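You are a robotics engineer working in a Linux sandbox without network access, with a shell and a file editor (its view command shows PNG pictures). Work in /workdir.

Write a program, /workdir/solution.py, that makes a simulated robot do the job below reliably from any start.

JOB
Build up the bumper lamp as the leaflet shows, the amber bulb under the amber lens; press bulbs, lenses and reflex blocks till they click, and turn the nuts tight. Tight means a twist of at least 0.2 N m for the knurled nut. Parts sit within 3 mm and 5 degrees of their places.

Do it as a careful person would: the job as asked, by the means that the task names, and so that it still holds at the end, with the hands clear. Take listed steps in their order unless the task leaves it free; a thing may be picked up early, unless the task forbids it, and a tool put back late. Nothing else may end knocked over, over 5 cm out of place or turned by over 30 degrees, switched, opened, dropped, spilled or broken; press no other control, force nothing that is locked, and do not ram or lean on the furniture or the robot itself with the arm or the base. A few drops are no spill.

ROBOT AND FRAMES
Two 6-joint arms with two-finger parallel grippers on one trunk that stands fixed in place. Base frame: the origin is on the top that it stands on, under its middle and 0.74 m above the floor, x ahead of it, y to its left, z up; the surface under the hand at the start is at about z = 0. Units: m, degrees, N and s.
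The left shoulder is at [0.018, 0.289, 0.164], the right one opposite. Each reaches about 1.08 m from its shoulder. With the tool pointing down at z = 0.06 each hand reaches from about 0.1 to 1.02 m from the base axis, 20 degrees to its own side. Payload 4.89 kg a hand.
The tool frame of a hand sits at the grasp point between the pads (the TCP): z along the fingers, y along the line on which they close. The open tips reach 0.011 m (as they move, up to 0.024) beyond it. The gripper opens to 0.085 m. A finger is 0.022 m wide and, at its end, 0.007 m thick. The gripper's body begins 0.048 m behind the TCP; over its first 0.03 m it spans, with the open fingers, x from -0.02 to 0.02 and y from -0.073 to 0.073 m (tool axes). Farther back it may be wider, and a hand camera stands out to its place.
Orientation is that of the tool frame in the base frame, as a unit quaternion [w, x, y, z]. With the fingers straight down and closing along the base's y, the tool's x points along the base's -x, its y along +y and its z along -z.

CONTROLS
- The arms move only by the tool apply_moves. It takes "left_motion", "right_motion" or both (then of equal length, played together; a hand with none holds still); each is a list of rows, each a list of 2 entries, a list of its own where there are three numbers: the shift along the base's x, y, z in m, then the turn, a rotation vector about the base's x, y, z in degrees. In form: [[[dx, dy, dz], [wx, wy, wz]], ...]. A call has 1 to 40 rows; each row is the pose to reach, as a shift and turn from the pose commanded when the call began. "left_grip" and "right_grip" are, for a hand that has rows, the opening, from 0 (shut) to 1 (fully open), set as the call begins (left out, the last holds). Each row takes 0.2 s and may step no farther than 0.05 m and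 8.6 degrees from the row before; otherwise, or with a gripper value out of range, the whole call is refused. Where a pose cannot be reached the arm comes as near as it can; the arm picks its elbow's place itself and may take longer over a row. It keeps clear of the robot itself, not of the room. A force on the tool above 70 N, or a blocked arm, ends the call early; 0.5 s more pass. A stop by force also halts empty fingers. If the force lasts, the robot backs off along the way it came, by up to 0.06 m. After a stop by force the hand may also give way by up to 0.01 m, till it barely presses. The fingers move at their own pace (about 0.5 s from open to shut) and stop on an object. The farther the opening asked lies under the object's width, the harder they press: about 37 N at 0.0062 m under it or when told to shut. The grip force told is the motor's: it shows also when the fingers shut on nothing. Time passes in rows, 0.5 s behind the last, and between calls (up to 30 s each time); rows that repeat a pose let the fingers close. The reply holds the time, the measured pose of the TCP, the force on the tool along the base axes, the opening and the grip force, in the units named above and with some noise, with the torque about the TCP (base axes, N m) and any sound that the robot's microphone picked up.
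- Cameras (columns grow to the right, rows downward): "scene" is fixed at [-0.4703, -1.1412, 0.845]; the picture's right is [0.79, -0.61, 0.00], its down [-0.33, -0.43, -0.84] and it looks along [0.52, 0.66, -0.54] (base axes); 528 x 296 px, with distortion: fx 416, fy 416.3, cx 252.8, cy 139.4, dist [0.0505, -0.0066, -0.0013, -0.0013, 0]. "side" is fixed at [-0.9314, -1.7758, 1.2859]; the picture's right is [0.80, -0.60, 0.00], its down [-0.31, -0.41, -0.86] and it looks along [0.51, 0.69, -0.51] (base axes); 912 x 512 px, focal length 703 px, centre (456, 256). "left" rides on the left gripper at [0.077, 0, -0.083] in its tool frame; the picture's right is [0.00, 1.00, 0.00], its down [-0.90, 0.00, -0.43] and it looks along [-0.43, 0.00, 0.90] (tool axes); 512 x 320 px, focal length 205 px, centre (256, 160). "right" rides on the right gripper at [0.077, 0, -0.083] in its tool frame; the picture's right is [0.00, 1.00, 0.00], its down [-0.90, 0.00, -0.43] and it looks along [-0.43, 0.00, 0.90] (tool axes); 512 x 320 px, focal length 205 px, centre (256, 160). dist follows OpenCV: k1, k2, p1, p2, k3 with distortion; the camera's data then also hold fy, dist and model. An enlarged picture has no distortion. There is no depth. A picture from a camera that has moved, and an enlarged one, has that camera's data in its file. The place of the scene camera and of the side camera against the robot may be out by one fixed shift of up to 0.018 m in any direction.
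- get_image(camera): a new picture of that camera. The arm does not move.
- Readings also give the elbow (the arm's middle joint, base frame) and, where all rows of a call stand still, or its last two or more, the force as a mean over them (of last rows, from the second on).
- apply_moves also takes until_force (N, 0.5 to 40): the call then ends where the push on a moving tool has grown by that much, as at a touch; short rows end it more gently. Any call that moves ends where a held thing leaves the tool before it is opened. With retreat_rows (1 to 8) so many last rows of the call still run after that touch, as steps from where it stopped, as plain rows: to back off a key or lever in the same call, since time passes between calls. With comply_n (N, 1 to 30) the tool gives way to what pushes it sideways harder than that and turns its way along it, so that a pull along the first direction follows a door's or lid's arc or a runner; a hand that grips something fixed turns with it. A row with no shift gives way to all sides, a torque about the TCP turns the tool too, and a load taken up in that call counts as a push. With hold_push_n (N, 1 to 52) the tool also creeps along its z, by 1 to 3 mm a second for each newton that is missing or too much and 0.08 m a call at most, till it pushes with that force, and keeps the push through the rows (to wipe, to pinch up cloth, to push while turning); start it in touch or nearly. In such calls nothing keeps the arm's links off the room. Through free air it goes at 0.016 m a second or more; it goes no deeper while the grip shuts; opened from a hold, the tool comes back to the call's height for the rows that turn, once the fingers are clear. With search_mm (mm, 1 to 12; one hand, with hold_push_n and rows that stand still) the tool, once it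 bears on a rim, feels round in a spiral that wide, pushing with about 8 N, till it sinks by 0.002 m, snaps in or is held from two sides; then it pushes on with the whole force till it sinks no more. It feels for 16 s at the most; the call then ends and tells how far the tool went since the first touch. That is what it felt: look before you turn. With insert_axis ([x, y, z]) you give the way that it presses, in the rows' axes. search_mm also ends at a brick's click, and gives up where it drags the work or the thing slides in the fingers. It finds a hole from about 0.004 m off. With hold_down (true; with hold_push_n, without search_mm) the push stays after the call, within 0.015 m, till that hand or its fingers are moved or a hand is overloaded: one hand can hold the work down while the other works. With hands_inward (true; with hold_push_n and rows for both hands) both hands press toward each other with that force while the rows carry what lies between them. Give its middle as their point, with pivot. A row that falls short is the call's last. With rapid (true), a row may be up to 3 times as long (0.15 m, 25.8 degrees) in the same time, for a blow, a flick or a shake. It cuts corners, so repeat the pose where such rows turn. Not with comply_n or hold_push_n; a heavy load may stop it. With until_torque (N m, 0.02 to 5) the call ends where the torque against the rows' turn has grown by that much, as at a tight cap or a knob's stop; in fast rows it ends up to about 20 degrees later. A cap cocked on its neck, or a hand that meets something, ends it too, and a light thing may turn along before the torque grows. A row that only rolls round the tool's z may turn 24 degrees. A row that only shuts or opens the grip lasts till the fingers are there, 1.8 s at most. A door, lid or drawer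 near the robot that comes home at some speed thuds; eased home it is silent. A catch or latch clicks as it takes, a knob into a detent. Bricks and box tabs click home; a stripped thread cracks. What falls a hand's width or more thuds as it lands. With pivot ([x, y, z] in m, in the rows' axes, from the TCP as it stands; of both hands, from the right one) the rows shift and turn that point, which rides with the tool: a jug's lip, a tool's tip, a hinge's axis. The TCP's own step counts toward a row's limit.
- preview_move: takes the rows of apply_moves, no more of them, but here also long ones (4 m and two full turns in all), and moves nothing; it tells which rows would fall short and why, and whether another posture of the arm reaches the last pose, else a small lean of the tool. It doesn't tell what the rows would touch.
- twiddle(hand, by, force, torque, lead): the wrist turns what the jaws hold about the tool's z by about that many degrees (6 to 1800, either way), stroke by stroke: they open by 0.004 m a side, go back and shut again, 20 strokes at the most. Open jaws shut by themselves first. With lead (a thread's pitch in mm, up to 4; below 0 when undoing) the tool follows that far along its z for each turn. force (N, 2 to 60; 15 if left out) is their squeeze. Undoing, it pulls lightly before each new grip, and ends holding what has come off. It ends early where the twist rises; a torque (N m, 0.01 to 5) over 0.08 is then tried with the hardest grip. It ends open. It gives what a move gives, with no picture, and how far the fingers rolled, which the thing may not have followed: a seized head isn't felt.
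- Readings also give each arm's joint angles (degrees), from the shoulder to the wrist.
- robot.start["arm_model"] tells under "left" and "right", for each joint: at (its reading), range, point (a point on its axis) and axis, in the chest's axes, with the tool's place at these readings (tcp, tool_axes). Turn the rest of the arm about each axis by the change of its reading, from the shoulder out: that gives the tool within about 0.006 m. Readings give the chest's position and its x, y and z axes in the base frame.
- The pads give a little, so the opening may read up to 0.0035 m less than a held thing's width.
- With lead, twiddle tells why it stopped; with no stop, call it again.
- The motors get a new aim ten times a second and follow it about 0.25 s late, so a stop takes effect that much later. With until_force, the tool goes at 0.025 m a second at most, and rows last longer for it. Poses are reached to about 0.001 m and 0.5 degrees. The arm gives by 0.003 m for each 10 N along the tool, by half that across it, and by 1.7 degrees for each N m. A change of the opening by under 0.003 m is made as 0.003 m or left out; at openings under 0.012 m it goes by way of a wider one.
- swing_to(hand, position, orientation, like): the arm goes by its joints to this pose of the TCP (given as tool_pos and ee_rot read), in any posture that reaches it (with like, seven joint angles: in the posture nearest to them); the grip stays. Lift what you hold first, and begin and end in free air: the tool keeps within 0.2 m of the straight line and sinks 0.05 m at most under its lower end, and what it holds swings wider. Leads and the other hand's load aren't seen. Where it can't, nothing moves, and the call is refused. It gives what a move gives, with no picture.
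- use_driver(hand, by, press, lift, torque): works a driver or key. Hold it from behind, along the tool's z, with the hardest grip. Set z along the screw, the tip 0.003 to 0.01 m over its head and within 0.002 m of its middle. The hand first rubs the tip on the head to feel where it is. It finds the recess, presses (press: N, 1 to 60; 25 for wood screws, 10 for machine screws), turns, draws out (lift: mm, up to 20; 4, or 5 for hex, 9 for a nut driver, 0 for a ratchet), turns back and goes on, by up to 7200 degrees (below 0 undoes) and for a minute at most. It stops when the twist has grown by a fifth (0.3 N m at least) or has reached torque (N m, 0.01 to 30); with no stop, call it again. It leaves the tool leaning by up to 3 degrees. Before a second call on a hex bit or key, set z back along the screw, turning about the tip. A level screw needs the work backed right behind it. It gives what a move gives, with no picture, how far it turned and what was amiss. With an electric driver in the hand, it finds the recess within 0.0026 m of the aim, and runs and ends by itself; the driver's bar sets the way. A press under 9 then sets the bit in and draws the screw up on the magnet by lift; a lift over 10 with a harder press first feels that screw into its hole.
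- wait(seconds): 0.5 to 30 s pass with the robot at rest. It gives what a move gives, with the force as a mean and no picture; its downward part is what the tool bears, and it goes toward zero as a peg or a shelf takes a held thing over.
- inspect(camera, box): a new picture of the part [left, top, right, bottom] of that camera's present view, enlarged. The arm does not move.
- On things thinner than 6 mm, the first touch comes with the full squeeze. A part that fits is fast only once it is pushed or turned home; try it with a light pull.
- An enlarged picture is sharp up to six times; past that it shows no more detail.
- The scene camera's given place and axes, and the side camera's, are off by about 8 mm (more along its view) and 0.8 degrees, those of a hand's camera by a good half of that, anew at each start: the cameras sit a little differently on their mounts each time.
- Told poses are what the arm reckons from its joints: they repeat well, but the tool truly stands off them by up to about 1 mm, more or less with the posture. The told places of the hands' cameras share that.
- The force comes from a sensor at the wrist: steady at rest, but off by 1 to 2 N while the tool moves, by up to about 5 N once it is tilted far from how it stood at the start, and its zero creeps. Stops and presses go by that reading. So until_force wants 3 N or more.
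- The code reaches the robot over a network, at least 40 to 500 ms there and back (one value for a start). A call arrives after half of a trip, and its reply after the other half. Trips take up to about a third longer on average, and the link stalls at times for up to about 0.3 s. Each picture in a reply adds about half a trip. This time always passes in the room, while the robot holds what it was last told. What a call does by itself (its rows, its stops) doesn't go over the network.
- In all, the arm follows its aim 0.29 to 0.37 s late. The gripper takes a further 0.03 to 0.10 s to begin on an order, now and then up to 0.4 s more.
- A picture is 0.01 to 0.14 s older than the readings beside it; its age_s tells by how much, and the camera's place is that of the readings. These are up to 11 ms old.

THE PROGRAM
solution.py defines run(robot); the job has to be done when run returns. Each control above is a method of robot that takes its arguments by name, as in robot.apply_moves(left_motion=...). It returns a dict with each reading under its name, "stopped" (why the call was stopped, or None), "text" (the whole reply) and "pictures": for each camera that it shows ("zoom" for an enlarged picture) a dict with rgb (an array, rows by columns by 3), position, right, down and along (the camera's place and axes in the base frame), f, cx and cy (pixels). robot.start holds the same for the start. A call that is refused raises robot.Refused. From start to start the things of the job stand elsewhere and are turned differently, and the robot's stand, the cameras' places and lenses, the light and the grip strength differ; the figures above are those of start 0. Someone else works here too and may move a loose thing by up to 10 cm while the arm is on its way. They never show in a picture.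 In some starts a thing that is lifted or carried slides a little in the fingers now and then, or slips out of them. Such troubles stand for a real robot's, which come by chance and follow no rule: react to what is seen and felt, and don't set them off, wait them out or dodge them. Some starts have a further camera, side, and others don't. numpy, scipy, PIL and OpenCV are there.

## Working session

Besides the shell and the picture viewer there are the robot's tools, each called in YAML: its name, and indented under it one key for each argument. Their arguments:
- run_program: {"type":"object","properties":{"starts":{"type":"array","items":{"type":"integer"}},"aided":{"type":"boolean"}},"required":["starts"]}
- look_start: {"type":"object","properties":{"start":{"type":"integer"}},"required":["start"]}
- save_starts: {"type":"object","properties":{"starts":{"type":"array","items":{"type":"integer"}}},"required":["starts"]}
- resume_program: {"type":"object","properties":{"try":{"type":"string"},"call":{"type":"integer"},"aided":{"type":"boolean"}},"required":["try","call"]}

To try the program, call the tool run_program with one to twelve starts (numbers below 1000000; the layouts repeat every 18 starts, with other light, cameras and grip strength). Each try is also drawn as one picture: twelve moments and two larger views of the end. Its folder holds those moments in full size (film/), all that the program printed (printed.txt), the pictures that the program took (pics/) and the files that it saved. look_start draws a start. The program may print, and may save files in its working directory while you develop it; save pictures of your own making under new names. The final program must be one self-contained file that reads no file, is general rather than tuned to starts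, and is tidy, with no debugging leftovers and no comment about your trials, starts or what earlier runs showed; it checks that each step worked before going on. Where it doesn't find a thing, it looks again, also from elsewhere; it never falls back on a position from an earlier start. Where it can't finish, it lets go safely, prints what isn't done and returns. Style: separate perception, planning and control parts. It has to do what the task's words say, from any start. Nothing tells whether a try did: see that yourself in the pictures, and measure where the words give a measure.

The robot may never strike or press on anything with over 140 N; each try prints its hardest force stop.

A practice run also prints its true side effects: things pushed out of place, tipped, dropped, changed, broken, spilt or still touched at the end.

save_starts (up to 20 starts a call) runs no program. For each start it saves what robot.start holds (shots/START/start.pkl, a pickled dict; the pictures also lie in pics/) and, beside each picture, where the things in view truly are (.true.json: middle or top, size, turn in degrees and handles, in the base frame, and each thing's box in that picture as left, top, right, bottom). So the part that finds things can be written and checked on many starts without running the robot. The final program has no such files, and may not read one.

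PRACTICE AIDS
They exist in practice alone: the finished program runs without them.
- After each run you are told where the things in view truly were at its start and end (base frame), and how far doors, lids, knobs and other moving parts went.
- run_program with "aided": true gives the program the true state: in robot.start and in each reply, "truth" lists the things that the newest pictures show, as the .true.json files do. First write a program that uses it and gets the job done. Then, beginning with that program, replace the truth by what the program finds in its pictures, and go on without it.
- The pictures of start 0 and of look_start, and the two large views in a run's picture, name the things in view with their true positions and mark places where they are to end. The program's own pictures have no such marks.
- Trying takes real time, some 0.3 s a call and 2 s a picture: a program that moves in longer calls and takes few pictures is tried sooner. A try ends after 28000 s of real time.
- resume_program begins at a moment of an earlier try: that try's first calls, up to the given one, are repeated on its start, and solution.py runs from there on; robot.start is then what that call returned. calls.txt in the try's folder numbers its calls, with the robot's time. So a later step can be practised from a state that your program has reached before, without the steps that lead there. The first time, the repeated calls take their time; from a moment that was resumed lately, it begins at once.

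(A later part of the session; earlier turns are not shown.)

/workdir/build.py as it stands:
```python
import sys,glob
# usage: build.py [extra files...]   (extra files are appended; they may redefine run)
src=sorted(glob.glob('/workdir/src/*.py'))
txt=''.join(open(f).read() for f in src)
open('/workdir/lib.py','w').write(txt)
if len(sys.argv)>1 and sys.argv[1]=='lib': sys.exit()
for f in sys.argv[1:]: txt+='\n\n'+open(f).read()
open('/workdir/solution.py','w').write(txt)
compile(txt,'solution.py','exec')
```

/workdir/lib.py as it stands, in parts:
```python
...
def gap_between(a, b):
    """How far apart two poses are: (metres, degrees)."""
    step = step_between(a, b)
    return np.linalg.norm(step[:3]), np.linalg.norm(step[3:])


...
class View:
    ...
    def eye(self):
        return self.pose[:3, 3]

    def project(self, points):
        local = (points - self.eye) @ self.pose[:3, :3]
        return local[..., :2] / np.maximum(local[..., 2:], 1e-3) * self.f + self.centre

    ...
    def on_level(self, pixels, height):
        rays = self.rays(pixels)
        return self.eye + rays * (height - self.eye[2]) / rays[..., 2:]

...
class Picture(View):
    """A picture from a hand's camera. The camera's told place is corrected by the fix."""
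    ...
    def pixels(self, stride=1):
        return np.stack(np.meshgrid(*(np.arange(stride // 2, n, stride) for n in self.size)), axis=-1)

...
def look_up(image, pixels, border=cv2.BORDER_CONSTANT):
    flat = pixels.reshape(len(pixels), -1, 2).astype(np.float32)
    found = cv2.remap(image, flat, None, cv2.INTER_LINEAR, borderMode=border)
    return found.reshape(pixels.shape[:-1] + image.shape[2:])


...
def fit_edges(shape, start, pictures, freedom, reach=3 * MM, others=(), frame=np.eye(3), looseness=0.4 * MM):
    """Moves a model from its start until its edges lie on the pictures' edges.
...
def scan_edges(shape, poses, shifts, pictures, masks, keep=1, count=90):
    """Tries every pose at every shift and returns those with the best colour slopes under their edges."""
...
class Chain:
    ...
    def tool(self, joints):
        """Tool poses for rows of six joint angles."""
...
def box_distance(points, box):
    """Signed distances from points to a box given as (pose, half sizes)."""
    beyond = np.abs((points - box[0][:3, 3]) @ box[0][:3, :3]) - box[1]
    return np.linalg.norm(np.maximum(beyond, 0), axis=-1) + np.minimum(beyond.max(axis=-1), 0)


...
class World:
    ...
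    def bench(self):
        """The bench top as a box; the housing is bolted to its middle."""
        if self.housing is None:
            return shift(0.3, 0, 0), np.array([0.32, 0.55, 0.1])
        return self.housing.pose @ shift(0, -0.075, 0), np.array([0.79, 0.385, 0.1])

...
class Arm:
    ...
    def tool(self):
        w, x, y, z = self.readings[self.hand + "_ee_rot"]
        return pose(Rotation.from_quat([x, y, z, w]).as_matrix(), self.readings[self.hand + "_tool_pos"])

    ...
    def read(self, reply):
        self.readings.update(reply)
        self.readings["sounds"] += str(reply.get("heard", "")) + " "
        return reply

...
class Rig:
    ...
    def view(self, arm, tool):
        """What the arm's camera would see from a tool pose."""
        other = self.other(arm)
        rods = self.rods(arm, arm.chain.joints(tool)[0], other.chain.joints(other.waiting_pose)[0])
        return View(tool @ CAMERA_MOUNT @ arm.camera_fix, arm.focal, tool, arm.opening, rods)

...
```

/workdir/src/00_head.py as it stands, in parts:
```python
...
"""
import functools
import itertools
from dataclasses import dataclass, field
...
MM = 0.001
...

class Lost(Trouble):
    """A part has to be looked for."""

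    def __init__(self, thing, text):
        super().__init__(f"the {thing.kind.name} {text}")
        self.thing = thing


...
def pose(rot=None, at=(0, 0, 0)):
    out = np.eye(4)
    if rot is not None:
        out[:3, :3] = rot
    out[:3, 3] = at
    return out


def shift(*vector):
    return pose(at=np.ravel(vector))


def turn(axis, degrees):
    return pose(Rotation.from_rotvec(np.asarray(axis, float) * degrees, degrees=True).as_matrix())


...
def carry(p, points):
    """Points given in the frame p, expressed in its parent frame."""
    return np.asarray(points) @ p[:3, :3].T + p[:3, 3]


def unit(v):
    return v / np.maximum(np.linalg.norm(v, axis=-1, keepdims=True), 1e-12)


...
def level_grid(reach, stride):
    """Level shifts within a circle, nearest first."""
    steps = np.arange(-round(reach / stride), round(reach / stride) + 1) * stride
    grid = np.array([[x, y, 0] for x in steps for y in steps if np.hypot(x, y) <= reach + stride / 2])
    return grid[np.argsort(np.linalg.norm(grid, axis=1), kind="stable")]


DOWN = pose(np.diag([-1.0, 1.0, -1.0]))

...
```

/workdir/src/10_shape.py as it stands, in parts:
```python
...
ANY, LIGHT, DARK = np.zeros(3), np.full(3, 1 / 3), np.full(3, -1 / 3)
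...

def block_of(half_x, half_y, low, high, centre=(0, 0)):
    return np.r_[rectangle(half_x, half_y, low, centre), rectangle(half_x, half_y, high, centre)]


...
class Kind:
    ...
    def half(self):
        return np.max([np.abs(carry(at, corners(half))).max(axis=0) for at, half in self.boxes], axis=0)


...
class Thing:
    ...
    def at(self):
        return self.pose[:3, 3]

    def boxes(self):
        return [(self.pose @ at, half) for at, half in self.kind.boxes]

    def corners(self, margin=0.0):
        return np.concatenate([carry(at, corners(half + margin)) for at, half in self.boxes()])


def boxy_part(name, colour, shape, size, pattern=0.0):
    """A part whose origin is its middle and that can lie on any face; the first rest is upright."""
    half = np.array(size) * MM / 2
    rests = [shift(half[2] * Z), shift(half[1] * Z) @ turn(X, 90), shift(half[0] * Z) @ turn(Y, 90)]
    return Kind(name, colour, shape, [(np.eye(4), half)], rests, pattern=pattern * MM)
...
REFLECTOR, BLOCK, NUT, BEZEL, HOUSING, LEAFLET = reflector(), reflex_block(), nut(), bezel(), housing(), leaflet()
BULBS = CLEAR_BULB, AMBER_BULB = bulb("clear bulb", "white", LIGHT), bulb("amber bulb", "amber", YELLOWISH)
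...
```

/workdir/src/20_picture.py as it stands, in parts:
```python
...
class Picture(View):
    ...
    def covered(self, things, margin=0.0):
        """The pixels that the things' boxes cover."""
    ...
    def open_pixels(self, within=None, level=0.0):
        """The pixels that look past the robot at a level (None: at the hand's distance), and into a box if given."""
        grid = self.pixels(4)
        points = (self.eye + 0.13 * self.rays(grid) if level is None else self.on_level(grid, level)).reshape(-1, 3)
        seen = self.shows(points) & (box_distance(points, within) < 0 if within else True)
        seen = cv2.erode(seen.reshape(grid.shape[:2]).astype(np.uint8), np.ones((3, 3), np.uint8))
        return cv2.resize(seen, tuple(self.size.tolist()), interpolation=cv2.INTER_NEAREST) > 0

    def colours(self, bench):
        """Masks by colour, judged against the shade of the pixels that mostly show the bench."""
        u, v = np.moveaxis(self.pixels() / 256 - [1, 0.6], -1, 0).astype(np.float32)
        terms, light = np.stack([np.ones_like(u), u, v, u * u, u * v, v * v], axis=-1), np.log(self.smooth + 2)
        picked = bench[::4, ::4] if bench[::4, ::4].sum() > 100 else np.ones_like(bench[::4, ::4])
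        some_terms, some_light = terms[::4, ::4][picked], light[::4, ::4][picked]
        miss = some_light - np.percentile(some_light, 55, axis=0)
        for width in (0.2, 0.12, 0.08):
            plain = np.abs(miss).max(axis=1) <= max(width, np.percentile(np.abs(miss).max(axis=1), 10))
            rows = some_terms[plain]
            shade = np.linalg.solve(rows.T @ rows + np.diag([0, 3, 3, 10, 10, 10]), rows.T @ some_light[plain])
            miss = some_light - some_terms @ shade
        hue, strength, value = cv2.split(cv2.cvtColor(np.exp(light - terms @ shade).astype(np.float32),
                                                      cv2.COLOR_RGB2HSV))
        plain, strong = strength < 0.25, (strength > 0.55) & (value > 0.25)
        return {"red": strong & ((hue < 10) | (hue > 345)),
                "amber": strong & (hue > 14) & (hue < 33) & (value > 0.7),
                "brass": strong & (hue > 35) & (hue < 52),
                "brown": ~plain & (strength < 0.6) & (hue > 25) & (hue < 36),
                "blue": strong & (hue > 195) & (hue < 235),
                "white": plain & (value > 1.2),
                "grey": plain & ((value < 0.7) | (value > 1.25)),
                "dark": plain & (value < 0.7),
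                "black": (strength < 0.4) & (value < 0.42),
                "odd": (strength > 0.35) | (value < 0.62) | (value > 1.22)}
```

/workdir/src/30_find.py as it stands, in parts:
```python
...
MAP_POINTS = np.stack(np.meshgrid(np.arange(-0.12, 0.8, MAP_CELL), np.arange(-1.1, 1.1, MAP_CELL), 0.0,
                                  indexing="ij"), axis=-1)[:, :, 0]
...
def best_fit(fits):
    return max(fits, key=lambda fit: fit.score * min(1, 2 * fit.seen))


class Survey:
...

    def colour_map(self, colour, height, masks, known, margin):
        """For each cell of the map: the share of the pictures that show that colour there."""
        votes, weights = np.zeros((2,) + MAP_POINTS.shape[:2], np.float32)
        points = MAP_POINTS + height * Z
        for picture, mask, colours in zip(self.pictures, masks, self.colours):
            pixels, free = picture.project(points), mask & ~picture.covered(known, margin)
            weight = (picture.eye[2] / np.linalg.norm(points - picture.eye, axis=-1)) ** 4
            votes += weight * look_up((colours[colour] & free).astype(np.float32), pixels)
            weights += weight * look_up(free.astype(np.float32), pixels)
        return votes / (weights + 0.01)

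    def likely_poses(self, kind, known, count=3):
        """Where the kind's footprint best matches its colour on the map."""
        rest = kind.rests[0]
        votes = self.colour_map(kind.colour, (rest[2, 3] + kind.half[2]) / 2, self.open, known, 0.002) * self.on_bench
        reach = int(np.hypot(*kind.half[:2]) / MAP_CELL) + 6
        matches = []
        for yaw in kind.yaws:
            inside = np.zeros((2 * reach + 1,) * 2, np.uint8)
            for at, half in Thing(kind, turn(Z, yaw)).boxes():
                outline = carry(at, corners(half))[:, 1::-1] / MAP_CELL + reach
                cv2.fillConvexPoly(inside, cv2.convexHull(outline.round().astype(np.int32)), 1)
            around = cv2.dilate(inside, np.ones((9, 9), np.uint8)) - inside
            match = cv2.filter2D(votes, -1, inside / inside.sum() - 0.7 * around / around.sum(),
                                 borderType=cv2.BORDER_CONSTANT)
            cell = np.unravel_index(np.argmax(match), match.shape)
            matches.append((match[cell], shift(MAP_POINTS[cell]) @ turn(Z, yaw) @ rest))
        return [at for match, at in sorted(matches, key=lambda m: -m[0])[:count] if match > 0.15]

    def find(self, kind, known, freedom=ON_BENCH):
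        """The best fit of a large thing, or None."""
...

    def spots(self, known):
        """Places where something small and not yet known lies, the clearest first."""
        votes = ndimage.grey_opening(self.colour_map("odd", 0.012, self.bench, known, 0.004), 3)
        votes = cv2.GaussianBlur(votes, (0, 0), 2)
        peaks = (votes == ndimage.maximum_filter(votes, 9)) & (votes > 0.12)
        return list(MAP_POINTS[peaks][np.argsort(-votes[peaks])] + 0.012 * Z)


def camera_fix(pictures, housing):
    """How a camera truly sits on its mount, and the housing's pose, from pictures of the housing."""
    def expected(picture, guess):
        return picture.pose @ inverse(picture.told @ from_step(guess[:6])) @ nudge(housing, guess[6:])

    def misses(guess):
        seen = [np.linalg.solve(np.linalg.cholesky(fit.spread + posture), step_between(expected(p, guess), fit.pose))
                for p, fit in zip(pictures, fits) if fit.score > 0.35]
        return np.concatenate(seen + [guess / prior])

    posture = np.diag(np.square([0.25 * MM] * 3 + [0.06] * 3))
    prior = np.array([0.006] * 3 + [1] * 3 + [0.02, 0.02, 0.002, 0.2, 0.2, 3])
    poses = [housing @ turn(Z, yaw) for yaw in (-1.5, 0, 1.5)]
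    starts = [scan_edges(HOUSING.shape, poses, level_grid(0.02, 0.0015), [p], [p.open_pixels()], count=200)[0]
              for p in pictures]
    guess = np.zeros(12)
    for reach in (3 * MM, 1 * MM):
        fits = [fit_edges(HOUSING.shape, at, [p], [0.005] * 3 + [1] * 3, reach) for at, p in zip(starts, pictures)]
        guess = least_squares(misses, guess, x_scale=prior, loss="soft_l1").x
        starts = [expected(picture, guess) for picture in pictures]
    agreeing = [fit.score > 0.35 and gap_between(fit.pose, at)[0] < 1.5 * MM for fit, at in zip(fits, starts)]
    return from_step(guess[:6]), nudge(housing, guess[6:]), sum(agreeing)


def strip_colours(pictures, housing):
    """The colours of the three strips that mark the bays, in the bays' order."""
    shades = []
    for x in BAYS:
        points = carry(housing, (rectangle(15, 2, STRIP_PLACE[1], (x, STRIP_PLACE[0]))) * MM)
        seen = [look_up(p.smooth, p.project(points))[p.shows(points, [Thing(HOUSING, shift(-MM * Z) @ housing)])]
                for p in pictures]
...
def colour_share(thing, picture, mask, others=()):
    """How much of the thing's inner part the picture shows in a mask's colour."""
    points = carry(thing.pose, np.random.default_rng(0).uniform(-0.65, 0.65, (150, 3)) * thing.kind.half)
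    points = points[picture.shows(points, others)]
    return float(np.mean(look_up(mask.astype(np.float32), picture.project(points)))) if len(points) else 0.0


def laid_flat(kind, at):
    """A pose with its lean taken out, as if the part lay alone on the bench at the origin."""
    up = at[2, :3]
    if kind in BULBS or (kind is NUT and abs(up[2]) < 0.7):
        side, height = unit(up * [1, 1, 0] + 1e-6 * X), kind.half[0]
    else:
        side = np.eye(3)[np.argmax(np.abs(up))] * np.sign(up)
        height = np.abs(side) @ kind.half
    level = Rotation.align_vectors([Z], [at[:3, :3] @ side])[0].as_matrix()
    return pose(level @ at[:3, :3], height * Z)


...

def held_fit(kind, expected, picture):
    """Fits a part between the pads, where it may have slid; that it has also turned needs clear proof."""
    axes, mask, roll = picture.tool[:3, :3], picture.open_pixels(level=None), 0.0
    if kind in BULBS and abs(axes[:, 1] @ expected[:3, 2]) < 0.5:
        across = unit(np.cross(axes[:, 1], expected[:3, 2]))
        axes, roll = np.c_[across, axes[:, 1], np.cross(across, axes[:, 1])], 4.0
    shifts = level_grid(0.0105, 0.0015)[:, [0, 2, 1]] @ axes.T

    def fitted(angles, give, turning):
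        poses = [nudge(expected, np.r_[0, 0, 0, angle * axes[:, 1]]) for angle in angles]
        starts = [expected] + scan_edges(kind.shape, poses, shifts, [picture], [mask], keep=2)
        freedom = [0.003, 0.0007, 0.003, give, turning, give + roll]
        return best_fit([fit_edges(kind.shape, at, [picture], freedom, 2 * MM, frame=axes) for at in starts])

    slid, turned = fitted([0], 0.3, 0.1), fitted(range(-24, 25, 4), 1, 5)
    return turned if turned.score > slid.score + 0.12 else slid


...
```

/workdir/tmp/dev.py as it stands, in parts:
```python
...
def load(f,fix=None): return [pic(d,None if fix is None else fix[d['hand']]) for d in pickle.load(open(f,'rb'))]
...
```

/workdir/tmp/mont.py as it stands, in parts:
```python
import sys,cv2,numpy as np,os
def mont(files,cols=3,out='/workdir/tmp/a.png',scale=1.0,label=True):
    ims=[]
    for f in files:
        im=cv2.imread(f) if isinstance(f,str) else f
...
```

View /workdir/tmp/a.png

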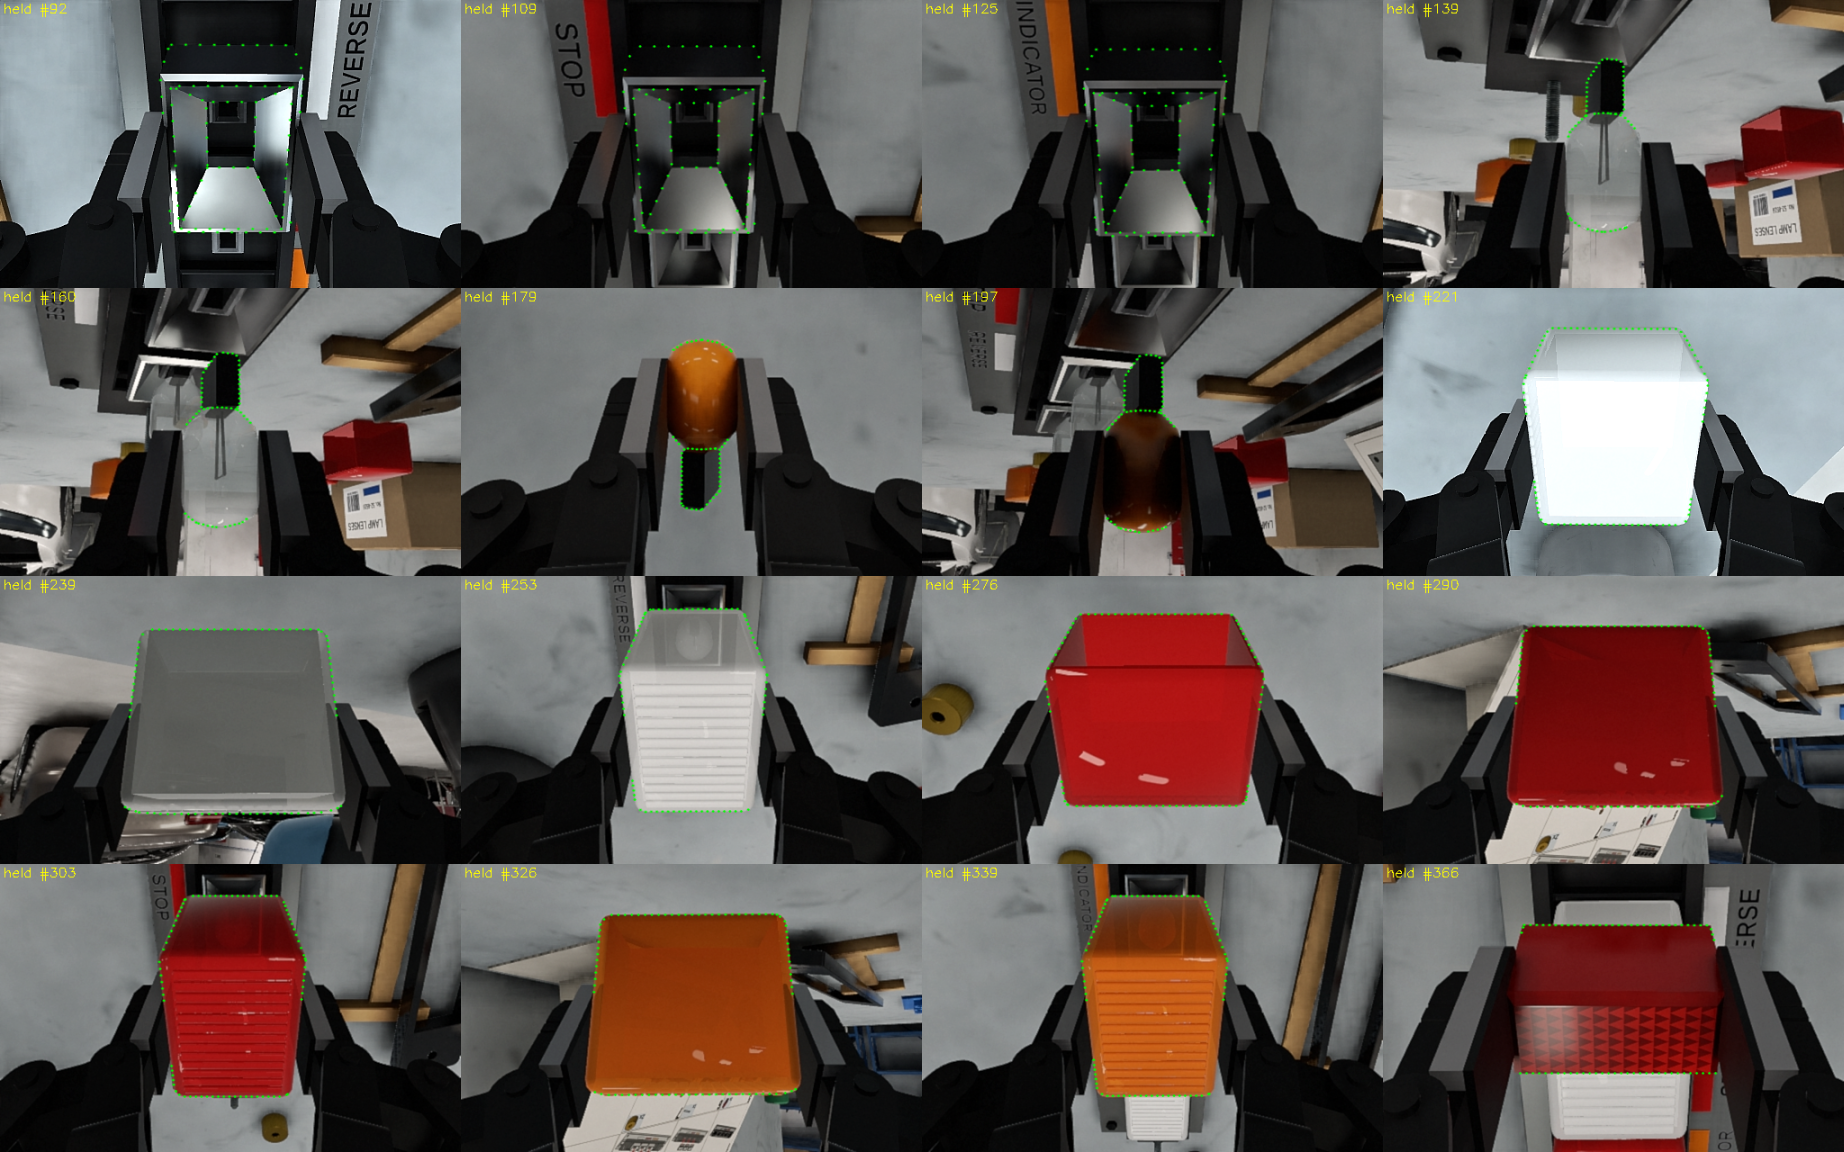

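```bash
cd /workdir/tmp; ls ../runs/020_start3/pics | head -30; ls ../runs/020_start3/pics | wc -l; cat ../runs/020_start3/pics/$(ls ../runs/020_start3/pics | grep json | sed -n 8p); grep -n "get_image" ../runs/020_start3/replies.txt | head -50 | tr '\n' ' '
```

```text
000_left.json
000_left.png
000_right.json
000_right.png
000_scene.json
000_scene.png
000_side.json
000_side.png
006_right.json
006_right.png
008_right.json
008_right.png
011_right.json
011_right.png
013_right.json
013_right.png
016_right.json
016_right.png
020_left.json
020_left.png
022_left.json
022_left.png
025_left.json
025_left.png
027_left.json
027_left.png
030_left.json
030_left.png
036_zoom.json
036_zoom.png
410
{"position": [0.3355, -0.6198, 0.4507], "right": [0.0029, 1.0, -0.0037], "down": [0.9969, -0.0032, -0.0794], "along": [-0.0794, -0.0035, -0.9969], "f": 205.4, "cx": 256.0, "cy": 160.0, "age_s": 0.098}9:#5 get_image {'camera': 'right'} 12:#7 get_image {'camera': 'right'} 15:#9 get_image {'camera': 'right'} 18:#11 get_image {'camera': 'right'} 21:#13 get_image {'camera': 'right'} 26:#16 get_image {'camera': 'left'} 29:#18 get_image {'camera': 'left'} 32:#20 get_image {'camera': 'left'} 35:#22 get_image {'camera': 'left'} 38:#24 get_image {'camera': 'left'} 185:#116 get_image {'camera': 'left'} 265:#160 get_image {'camera': 'right'} 268:#162 get_image {'camera': 'right'} 271:#164 get_image {'camera': 'right'} 274:#166 get_image {'camera': 'right'} 277:#168 get_image {'camera': 'right'} 282:#171 get_image {'camera': 'left'} 285:#173 get_image {'camera': 'left'} 288:#175 get_image {'camera': 'left'} 291:#177 get_image {'camera': 'left'} 294:#179 get_image {'camera': 'left'} 316:#193 get_image {'camera': 'left'} 319:#195 get_image {'camera': 'left'} 322:#197 get_image {'camera': 'left'} 325:#199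 get_image {'camera': 'left'} 332:#203 get_image {'camera': 'right'} 335:#205 get_image {'camera': 'right'} 338:#207 get_image {'camera': 'right'} 341:#209 get_image {'camera': 'right'} 358:#220 get_image {'camera': 'left'} 361:#222 get_image {'camera': 'left'} 364:#224 get_image {'camera': 'left'} 367:#226 get_image {'camera': 'left'} 370:#228 get_image {'camera': 'left'} 375:#231 get_image {'camera': 'right'} 378:#233 get_image {'camera': 'right'} 381:#235 get_image {'camera': 'right'} 384:#237 get_image {'camera': 'right'} 387:#239 get_image {'camera': 'right'} 417:#258 get_image {'camera': 'left'} 420:#260 get_image {'camera': 'left'} 423:#262 get_image {'camera': 'left'} 426:#264 get_image {'camera': 'left'} 433:#268 get_image {'camera': 'right'} 436:#270 get_image {'camera': 'right'} 439:#272 get_image {'camera': 'right'} 442:#274 get_image {'camera': 'right'} 467:#290 get_image {'camera': 'right'} 470:#292 get_image {'camera': 'right'} 473:#294 get_image {'camera': 'right'} 
```

```bash
cd /workdir/tmp; cat > t5.py <<'EOF'
from dev import *
import json
def wide(run):
    out=[]
    for f in sorted(glob.glob('/workdir/runs/%s/pics/*_[lr]*.json'%run))[2:]:
        d=json.load(open(f)); d['rgb']=cv2.imread(f[:-5]+'.png')[:,:,::-1]
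        p=Picture(d,np.eye(4),f.split('_')[-1][:-5],np.eye(4),0.085,None); p.n=f.split('/')[-1]; out.append(p)
    return out
def change(before,after):
    old=look_up(before.smooth,before.project(after.on_level(after.pixels(),0.01)),cv2.BORDER_REPLICATE)
    new=after.smooth
    q=np.linspace(1,99,25)
    old=np.stack([np.interp(old[...,c],np.percentile(old[::2,::2,c],q),np.percentile(new[::2,::2,c],q)) for c in range(3)],-1).astype(np.float32) if MATCH else old*np.median((new+1)/(old+1),axis=(0,1))
    old=old.astype(np.float32)
    k=np.ones((3,3),np.uint8)
    return (np.maximum(new-cv2.dilate(old,k),cv2.erode(old,k)-new).clip(0)/(old+30)).max(axis=2)
P=wide('020_start3'); ims=[]
MATCH=False
for p in P[:10]:
    m=[q for q in P[10:] if q.hand==p.hand and gap_between(p.told,q.told)[0]<0.01]
    if not m or abs(p.eye[1]-0.3)>0.4: continue
    q=m[0]; print(p.n,q.n,gap_between(p.told,q.told),p.rgb.mean(),q.rgb.mean())
    c=change(p,q); print(np.percentile(c,[50,90,99]))
    ims+=[p.rgb[:,:,::-1],q.rgb[:,:,::-1],cv2.cvtColor((c*2000).clip(0,255).astype(np.uint8),cv2.COLOR_GRAY2BGR)]
mont([np.ascontiguousarray(i) for i in ims[:12]],3)
EOF
python3 t5.py
```

```text
020_left.json 204_left.json (np.float64(0.0008246211251234817), np.float64(0.20747456534248004)) 101.85890299479166 107.38603312174479
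[0.   0.39 2.75]
022_left.json 206_left.json (np.float64(0.0014798648586948969), np.float64(0.17223131746710485)) 110.03026936848958 106.49024861653646
[0.   0.46 2.71]
025_left.json 208_left.json (np.float64(0.0008062257748298763), np.float64(0.35313999516506034)) 106.57674763997396 101.98673299153646
[0.01 0.4  2.57]
027_left.json 210_left.json (np.float64(0.0009000000000000119), np.float64(0.29789519892826083)) 98.83341064453126 95.71670735677084
[0.01 0.45 2.95]
```

View /workdir/tmp/a.png

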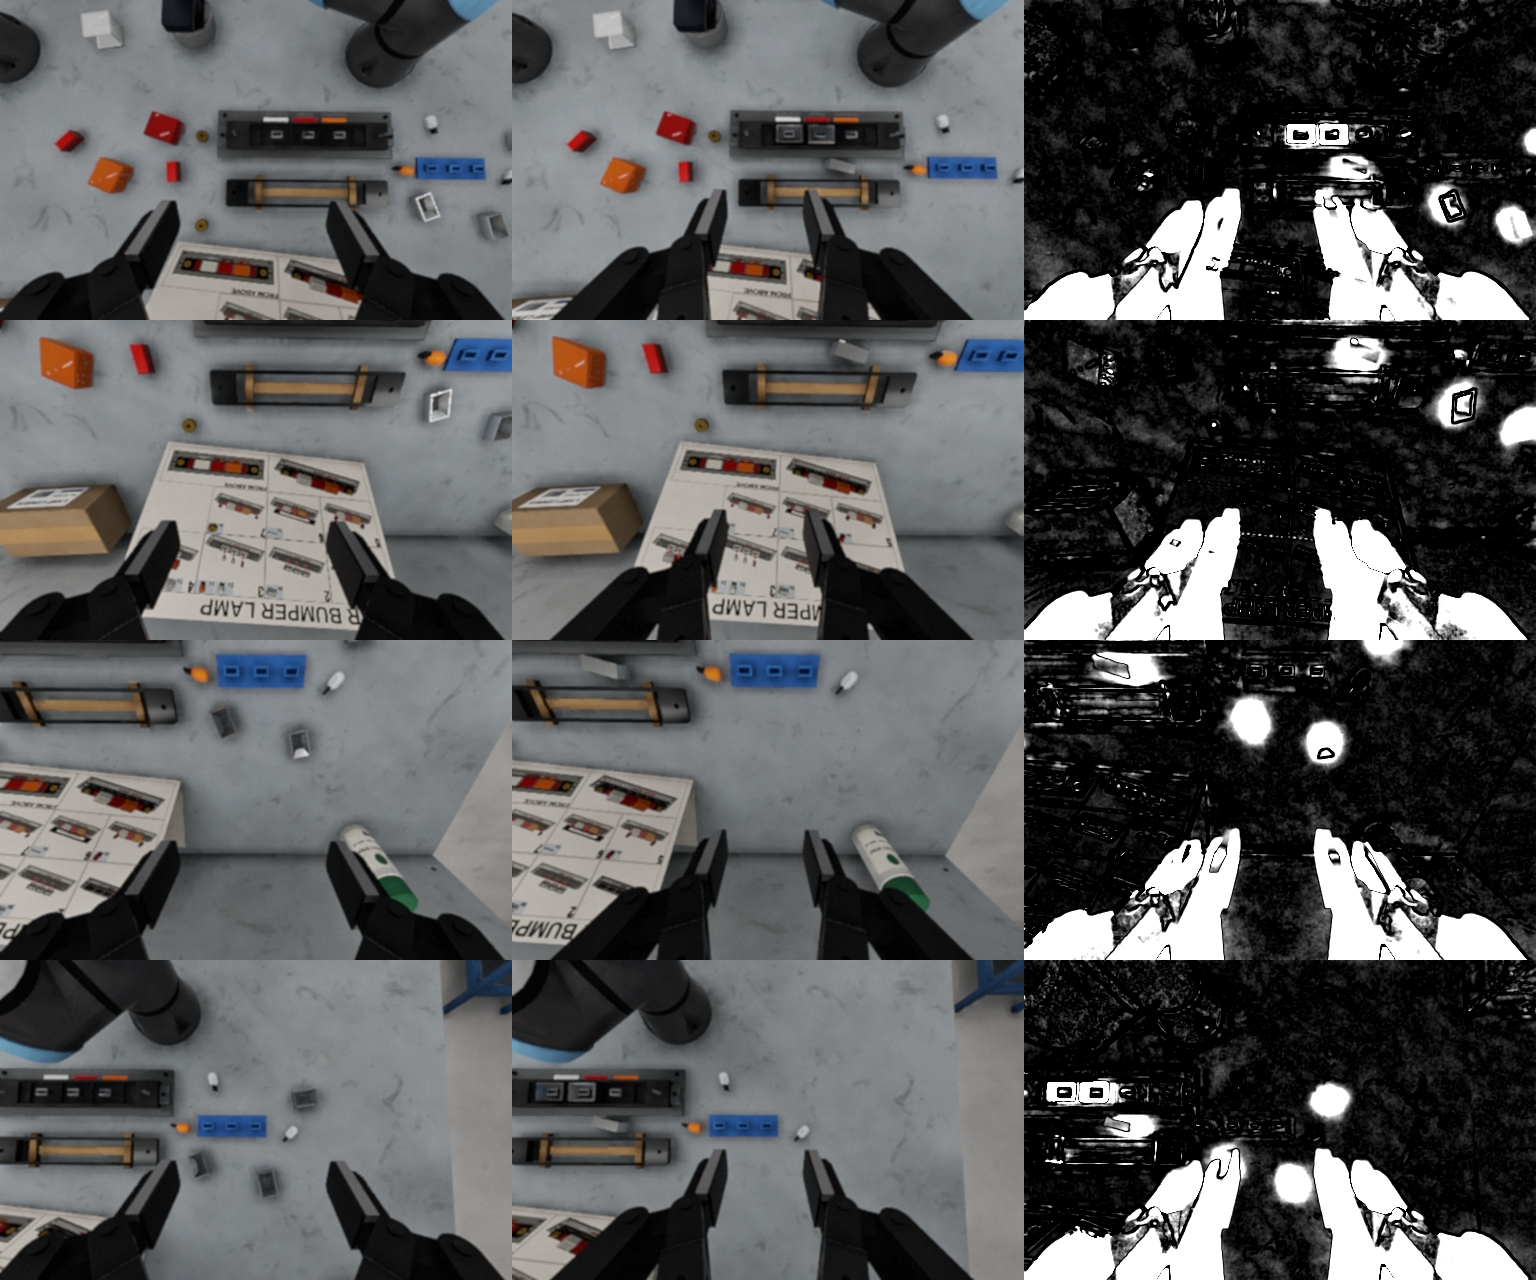

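```bash
cd /workdir; cp -r src src_020; python3 - <<'EOF'
import re
def sub(path, old, new, count=1):
    t=open(path).read()
    assert old in t, (path, old[:60])
    open(path,'w').write(t.replace(old,new,count))

# ---------------- head
sub('src/00_head.py','import functools\n','import copy\nimport functools\n')
sub('src/00_head.py','''class Lost(Trouble):''','''class Stuck(Trouble):
    """A part would not go into its seat from the grasp in which it is held."""


class Lost(Trouble):''')
sub('src/00_head.py','''DOWN = pose(np.diag''','''def ball_grid(reach, stride):
    """Shifts within a ball, nearest first."""
    level = level_grid(reach, stride)
    grid = np.concatenate([level + z * Z for z in np.unique(level[:, 0])])
    far = np.linalg.norm(grid, axis=1)
    return grid[np.argsort(far, kind="stable")][:np.sum(far <= reach + stride / 4)]


DOWN = pose(np.diag''')

# ---------------- shapes
sub('src/10_shape.py','''

def block_of(''','''
    def in_any_light(self):
        """The same shape for when its pale parts may be shaded, and so darker than what is behind them."""
        shape = copy.deepcopy(self)
        shape.edges[np.all(shape.edges[:, 5] == LIGHT, axis=1), 5] = ANY
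        return shape


def block_of(''')
sub('src/10_shape.py','''        return np.concatenate([carry(at, corners(half + margin)) for at, half in self.boxes()])
''','''        return np.concatenate([carry(at, corners(half + margin)) for at, half in self.boxes()])

    def skin(self):
        """Points all along the thing's edges."""
        start, end = self.kind.shape.edges[:, 0], self.kind.shape.edges[:, 1]
        return carry(self.pose, np.linspace(start, end, 6, endpoint=False).reshape(-1, 3))
''')

# ---------------- find
t=open('src/30_find.py').read()
a=t.index('    def colour_map('); b=t.index('        reach = int(np.hypot')
t=t[:a]+'''    def share_map(self, marked, usable, points):
        """For each cell of the map: the share of the pictures that have its point marked."""
        votes, weights = np.zeros((2,) + MAP_POINTS.shape[:2], np.float32)
        for picture, marks, free in zip(self.pictures, marked, usable):
            pixels = picture.project(points)
            weight = (picture.eye[2] / np.linalg.norm(points - picture.eye, axis=-1)) ** 4
            votes += weight * look_up((marks & free).astype(np.float32), pixels)
            weights += weight * look_up(free.astype(np.float32), pixels)
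        return votes / (weights + 0.01)

    def colour_map(self, colour, height, masks, known, margin):
        usable = [mask & ~picture.covered(known, margin) for picture, mask in zip(self.pictures, masks)]
        return self.share_map([colours[colour] for colours in self.colours], usable, MAP_POINTS + height * Z)

    def likely_poses(self, kind, known, count=3):
        """Where the kind's footprint best matches its colour on the map."""
        rest = kind.rests[0]
        votes = self.colour_map(kind.colour, (rest[2, 3] + kind.half[2]) / 2, self.open, known, 0.002) * self.on_bench
'''+t[b:]
a=t.index('    def spots(self, known):'); b=t.index('def camera_fix(')
t=t[:a]+'''    def spots(self, known):
        """Places on the open bench where something small and not yet known lies, the clearest first."""
        return peaks_of(self.colour_map("odd", 0.012, self.bench, known, 0.004), MAP_POINTS + 0.012 * Z)

    def new_spots(self, kind, known, earlier, then):
        """Like spots, but also on and between the known things. It needs earlier pictures from the same
        places, and the things as they lay then."""
        def moved(things, others):
            return [thing for thing in things if all(np.linalg.norm(thing.at - o.at) > 0.004 for o in others)]

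        alike = [thing for thing in known if thing.kind.colour == kind.colour]
        marked, usable = [], []
        for picture, before, colours, mask in zip(self.pictures, earlier, self.colours, self.open):
            unexplained = ~picture.covered(moved(known, then), 0.003)
            unexplained &= colours["odd"] | ~picture.covered(moved(then, known), 0.012)
            coloured = colours[kind.colour] & ~picture.covered(alike, 0.002) & (kind is not REFLECTOR)
            marked.append(picture.changes(before) & (unexplained | coloured))
            usable.append(mask & before.open_pixels())
        points = on_top(MAP_POINTS, known) + 0.012 * Z
        return peaks_of(self.share_map(marked, usable, points) * self.on_bench, points)


def peaks_of(votes, points):
    votes = cv2.GaussianBlur(ndimage.grey_opening(votes, 3), (0, 0), 2)
    peaks = (votes == ndimage.maximum_filter(votes, 9)) & (votes > 0.12)
    return list(points[peaks][np.argsort(-votes[peaks])])


def on_top(points, things):
    """The points let down on to the bench, or on to the low things that lie there."""
    heights = np.zeros(points.shape[:-1])
    for box in (box for thing in things if thing.kind is not LEAFLET for box in thing.boxes()):
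        over = box_distance(points * [1, 1, 0] + box[0][2, 3] * Z, box) < 0
        heights = np.maximum(heights, over * (box[0][2, 3] + np.abs(box[0][2, :3]) @ box[1]))
    return points * [1, 1, 0] + heights[..., None] * Z


'''+t[b:]
a=t.index('def laid_flat('); b=t.index('def held_fit(')
t=t[:a]+'''def upper_side(at):
    """Which way is up across a round part's axis, in the part's frame."""
    across = at[2, :3] * [1, 1, 0]
    return unit(across) if np.linalg.norm(across) > 0.2 else X


def laid_flat(kind, at):
    """A pose with its lean taken out, as if the part lay alone on the bench at the origin."""
    up = at[2, :3]
    if kind in BULBS or (kind is NUT and abs(up[2]) < 0.7):
        side, height = upper_side(at), kind.half[0]
    else:
        side = np.eye(3)[np.argmax(np.abs(up))] * np.sign(up)
        height = np.abs(side) @ kind.half
    level = Rotation.align_vectors([Z], [at[:3, :3] @ side])[0].as_matrix()
    return pose(level @ at[:3, :3], height * Z)


def lies_flat(thing):
    rest = laid_flat(thing.kind, thing.pose)
    return gap_between(thing.pose, rest)[1] < 5 and abs(thing.at[2] - rest[2, 3]) < 0.003


def clearances(thing, others):
    """How far a thing is above the bench, and how far from the nearest other thing."""
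    skin = thing.skin()
    return skin[:, 2].min(), min([box_distance(skin, box).min() for o in others for box in o.boxes()], default=1)


def flat_fit(kind, start, pictures, others):
    """Fits a part that lies flat on the bench."""
    def fitted(at):
        rest = laid_flat(kind, at)
        place = pictures[-1].on_level(pictures[-1].project(at[:3, 3]), rest[2, 3]) * [1, 1, 0]
        frame = np.c_[unit(np.cross(rest[:3, 2], Z)), rest[:3, 2], Z] if kind in BULBS else np.eye(3)
        freedom = [0.004, 0.004, 0.0005, 0.3, 8 if kind in BULBS else 0.3, 8]
        return fit_edges(kind.shape, shift(place) @ rest, pictures, freedom, 3 * MM, others, frame)

    fit = fitted(start)
    return best_fit([fit] + [fitted(fit.pose @ turn(Z, roll)) for roll in range(30, 180, 30) if kind in BULBS])


def settled_fit(kind, start, pictures, others):
    """Fits a part at rest. It is taken to lie flat, unless it has something to lean on and clearly does so."""
    def free_fit(at):
        return fit_edges(kind.shape, at, pictures, [0.0015, 0.0015, 0.0015, 8, 8, 5], 3 * MM, others)

    if kind is BEZEL:
        return free_fit(start)
    flat = flat_fit(kind, start, pictures, others)
    was_flat = lies_flat(Thing(kind, start))
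    if was_flat and (flat.score > 0.9 or clearances(Thing(kind, flat.pose), others)[1] > 0.003):
        return flat
    free = free_fit(flat.pose if was_flat else start)
    if clearances(Thing(kind, free.pose), others)[0] < -0.002 or lies_flat(Thing(kind, free.pose)):
        return best_fit([flat, flat_fit(kind, free.pose, pictures, others)])
    return free if free.score > flat.score + (0.08 if was_flat else -0.03) else flat


@dataclass
class Find:
    """A part that was seen, how well it bears out its model, and how much of its outline was in view."""
    thing: Thing
    likeness: float
    seen: float


def judged(kind, fit, pictures, masks, known):
    thing = Thing(kind, fit.pose)
    share = np.mean([colour_share(thing, picture, mask, known) for picture, mask in zip(pictures, masks)])
    seen = fit.seen / len(pictures)
    return Find(thing, fit.score * min(1, 2 * seen) * min(1, share / 0.4), seen)


def recognise(picture, spot, kinds, known, bench):
    """The part that an enlarged picture most likely shows on the bench near a spot, or None."""
    free = picture.open_pixels() & ~picture.covered(known)
    colours = picture.colours(free & picture.open_pixels(bench))
    scale, finds = picture.scale(spot), []
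    near = np.linalg.norm(picture.pixels() - picture.project(spot), axis=-1) < 0.045 * scale
    for kind in kinds:
        mask = colours[kind.colour] & free
        least = np.prod(np.sort(kind.half)[:2]) * scale ** 2
        if np.sum(mask & near) < least:
            continue
        dense = cv2.GaussianBlur(cv2.resize(mask.astype(np.float32), None, fx=0.25, fy=0.25), (0, 0),
                                 0.25 * np.mean(kind.half) * scale) * near[::4, ::4]
        pixel = 4 * np.array(np.unravel_index(np.argmax(dense), dense.shape)[::-1]) + 1.5
        poses = [shift(picture.on_level(pixel, rest[2, 3]) * [1, 1, 0]) @ turn(Z, yaw) @ rest
                 for rest in kind.rests for yaw in kind.yaws]
        keep_best = 2 if kind in BULBS else 4
        starts = scan_edges(kind.shape, poses, level_grid(0.014, 0.002), [picture], [free], keep_best, 70)
        fit = best_fit([settled_fit(kind, at, [picture], known) for at in starts])
        finds.append(judged(kind, fit, [picture], [mask], known))
    return max(finds, key=lambda find: find.likeness, default=None)


def attitudes(kind, step=15):
    """Rotations that cover the ways in which a part can be turned, but for those that look alike."""
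    rolls = [0] if kind is NUT else range(0, 180, 45 if kind in BULBS else step)
    for tilt in range(0, 181 if kind in BULBS or kind is REFLECTOR else 91, step):
        for heading in np.linspace(0, 360, max(1, round(360 / step * np.sin(np.radians(tilt)))), endpoint=False):
            yield from (turn(Z, heading) @ turn(Y, tilt) @ turn(Z, roll) for roll in rolls)


def recognise_fallen(pictures, spot, kind, known, bench):
    """Finds a part that may lie in any way near a spot, in pictures from several sides. None if none fits."""
    masks = [picture.open_pixels() for picture in pictures]
    shape, alike = kind.shape, [thing for thing in known if thing.kind is kind]
    poses = [shift(spot) @ attitude for attitude in attitudes(kind)]
    starts = scan_edges(shape, poses, ball_grid(0.02, 0.004), pictures, masks, 40, 40)
    fits = [fit_edges(shape, at, pictures, [0.005] * 3 + [12] * 3, 5 * MM, known) for at in starts]
    fits = sorted(fits, key=lambda fit: -fit.score)[:6]
    flips = [np.eye(4)] + ([turn(Z, roll) for roll in (45, 90, 135)] if kind in BULBS else [turn(Y, 180)])
    fits = [fit_edges(shape, fit.pose @ flip, pictures, [0.003] * 3 + [10] * 3, 2.5 * MM, known)
            for fit in fits for flip in flips]
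    shades = [picture.colours(picture.open_pixels(bench) & ~picture.covered(known))[kind.colour] | (kind is REFLECTOR)
              for picture in pictures]
    finds = []
    for fit in fits:
        thing = Thing(kind, fit.pose)
        above, beside = clearances(thing, known)
        if above > -0.002 and min(above, beside) < 0.003 and all(np.linalg.norm(thing.at - o.at) > 0.01 for o in alike):
            fit = flat_fit(kind, fit.pose, pictures, known) if lies_flat(thing) else fit
            finds.append(judged(kind, fit, pictures, shades, known))
    return max(finds, key=lambda find: find.likeness, default=None)


'''+t[b:]
t=t.replace('''    axes, mask, roll = picture.tool[:3, :3], picture.open_pixels(level=None), 0.0
''','''    shape, axes, mask, roll = kind.shape.in_any_light(), picture.tool[:3, :3], picture.open_pixels(level=None), 0.0
''').replace("scan_edges(kind.shape, poses, shifts, [picture], [mask], keep=2)","scan_edges(shape, poses, shifts, [picture], [mask], keep=2)").replace("fit_edges(kind.shape, at, [picture], freedom, 2 * MM, frame=axes)","fit_edges(shape, at, [picture], freedom, 2 * MM, frame=axes)")
open('src/30_find.py','w').write(t)

sub('src/20_picture.py','''    def colours(self, bench):''','''    def changes(self, before):
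        """The pixels that differ from an earlier picture from the same place."""
        old = look_up(before.smooth, before.project(self.on_level(self.pixels(), 0.01)), cv2.BORDER_REPLICATE)
        old *= np.median((self.smooth + 1) / (old + 1), axis=(0, 1))
        near = np.ones((3, 3), np.uint8)
        beyond = np.maximum(self.smooth - cv2.dilate(old, near), cv2.erode(old, near) - self.smooth)
        return np.max(beyond / (old + 30), axis=2) > 0.11

    def colours(self, bench):''')
EOF
python3 build.py lib; python3 -c "import lib"; sed -n 1,40p tmp/rec.py
```

```text
from dev import *
K={k.name:k for k in list(KIT)+[BEZEL,HOUSING,LEAFLET]+list(PROPS)}
run=sys.argv[1]; P=[p for p in load(glob.glob('/workdir/runs/%s*/kept.pkl'%run)[0]) if p.name=='spot']
ims=[]
for p in P:
    w=World(); w.things=[Thing(K[n],a) for n,a in p.extra['known']]; w.housing=w.things[0]
    t0=time.time(); found=recognise(p,p.extra['spot'],w.missing(),w.things,w.bench())
    print('%.1fs'%(time.time()-t0),[(round(s,2),t.kind.name,round(f.seen,2)) for s,t,f in found], found and to_step(found[0][1].pose)*U)
    ims.append(draw(p,[(t.kind.shape,t.pose) for s,t,f in found[:1]],gain=1.2,count=100,text=found and '%s %.2f'%(found[0][1].kind.name,found[0][0]) or ''))
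mont(ims,4,scale=0.9)
```

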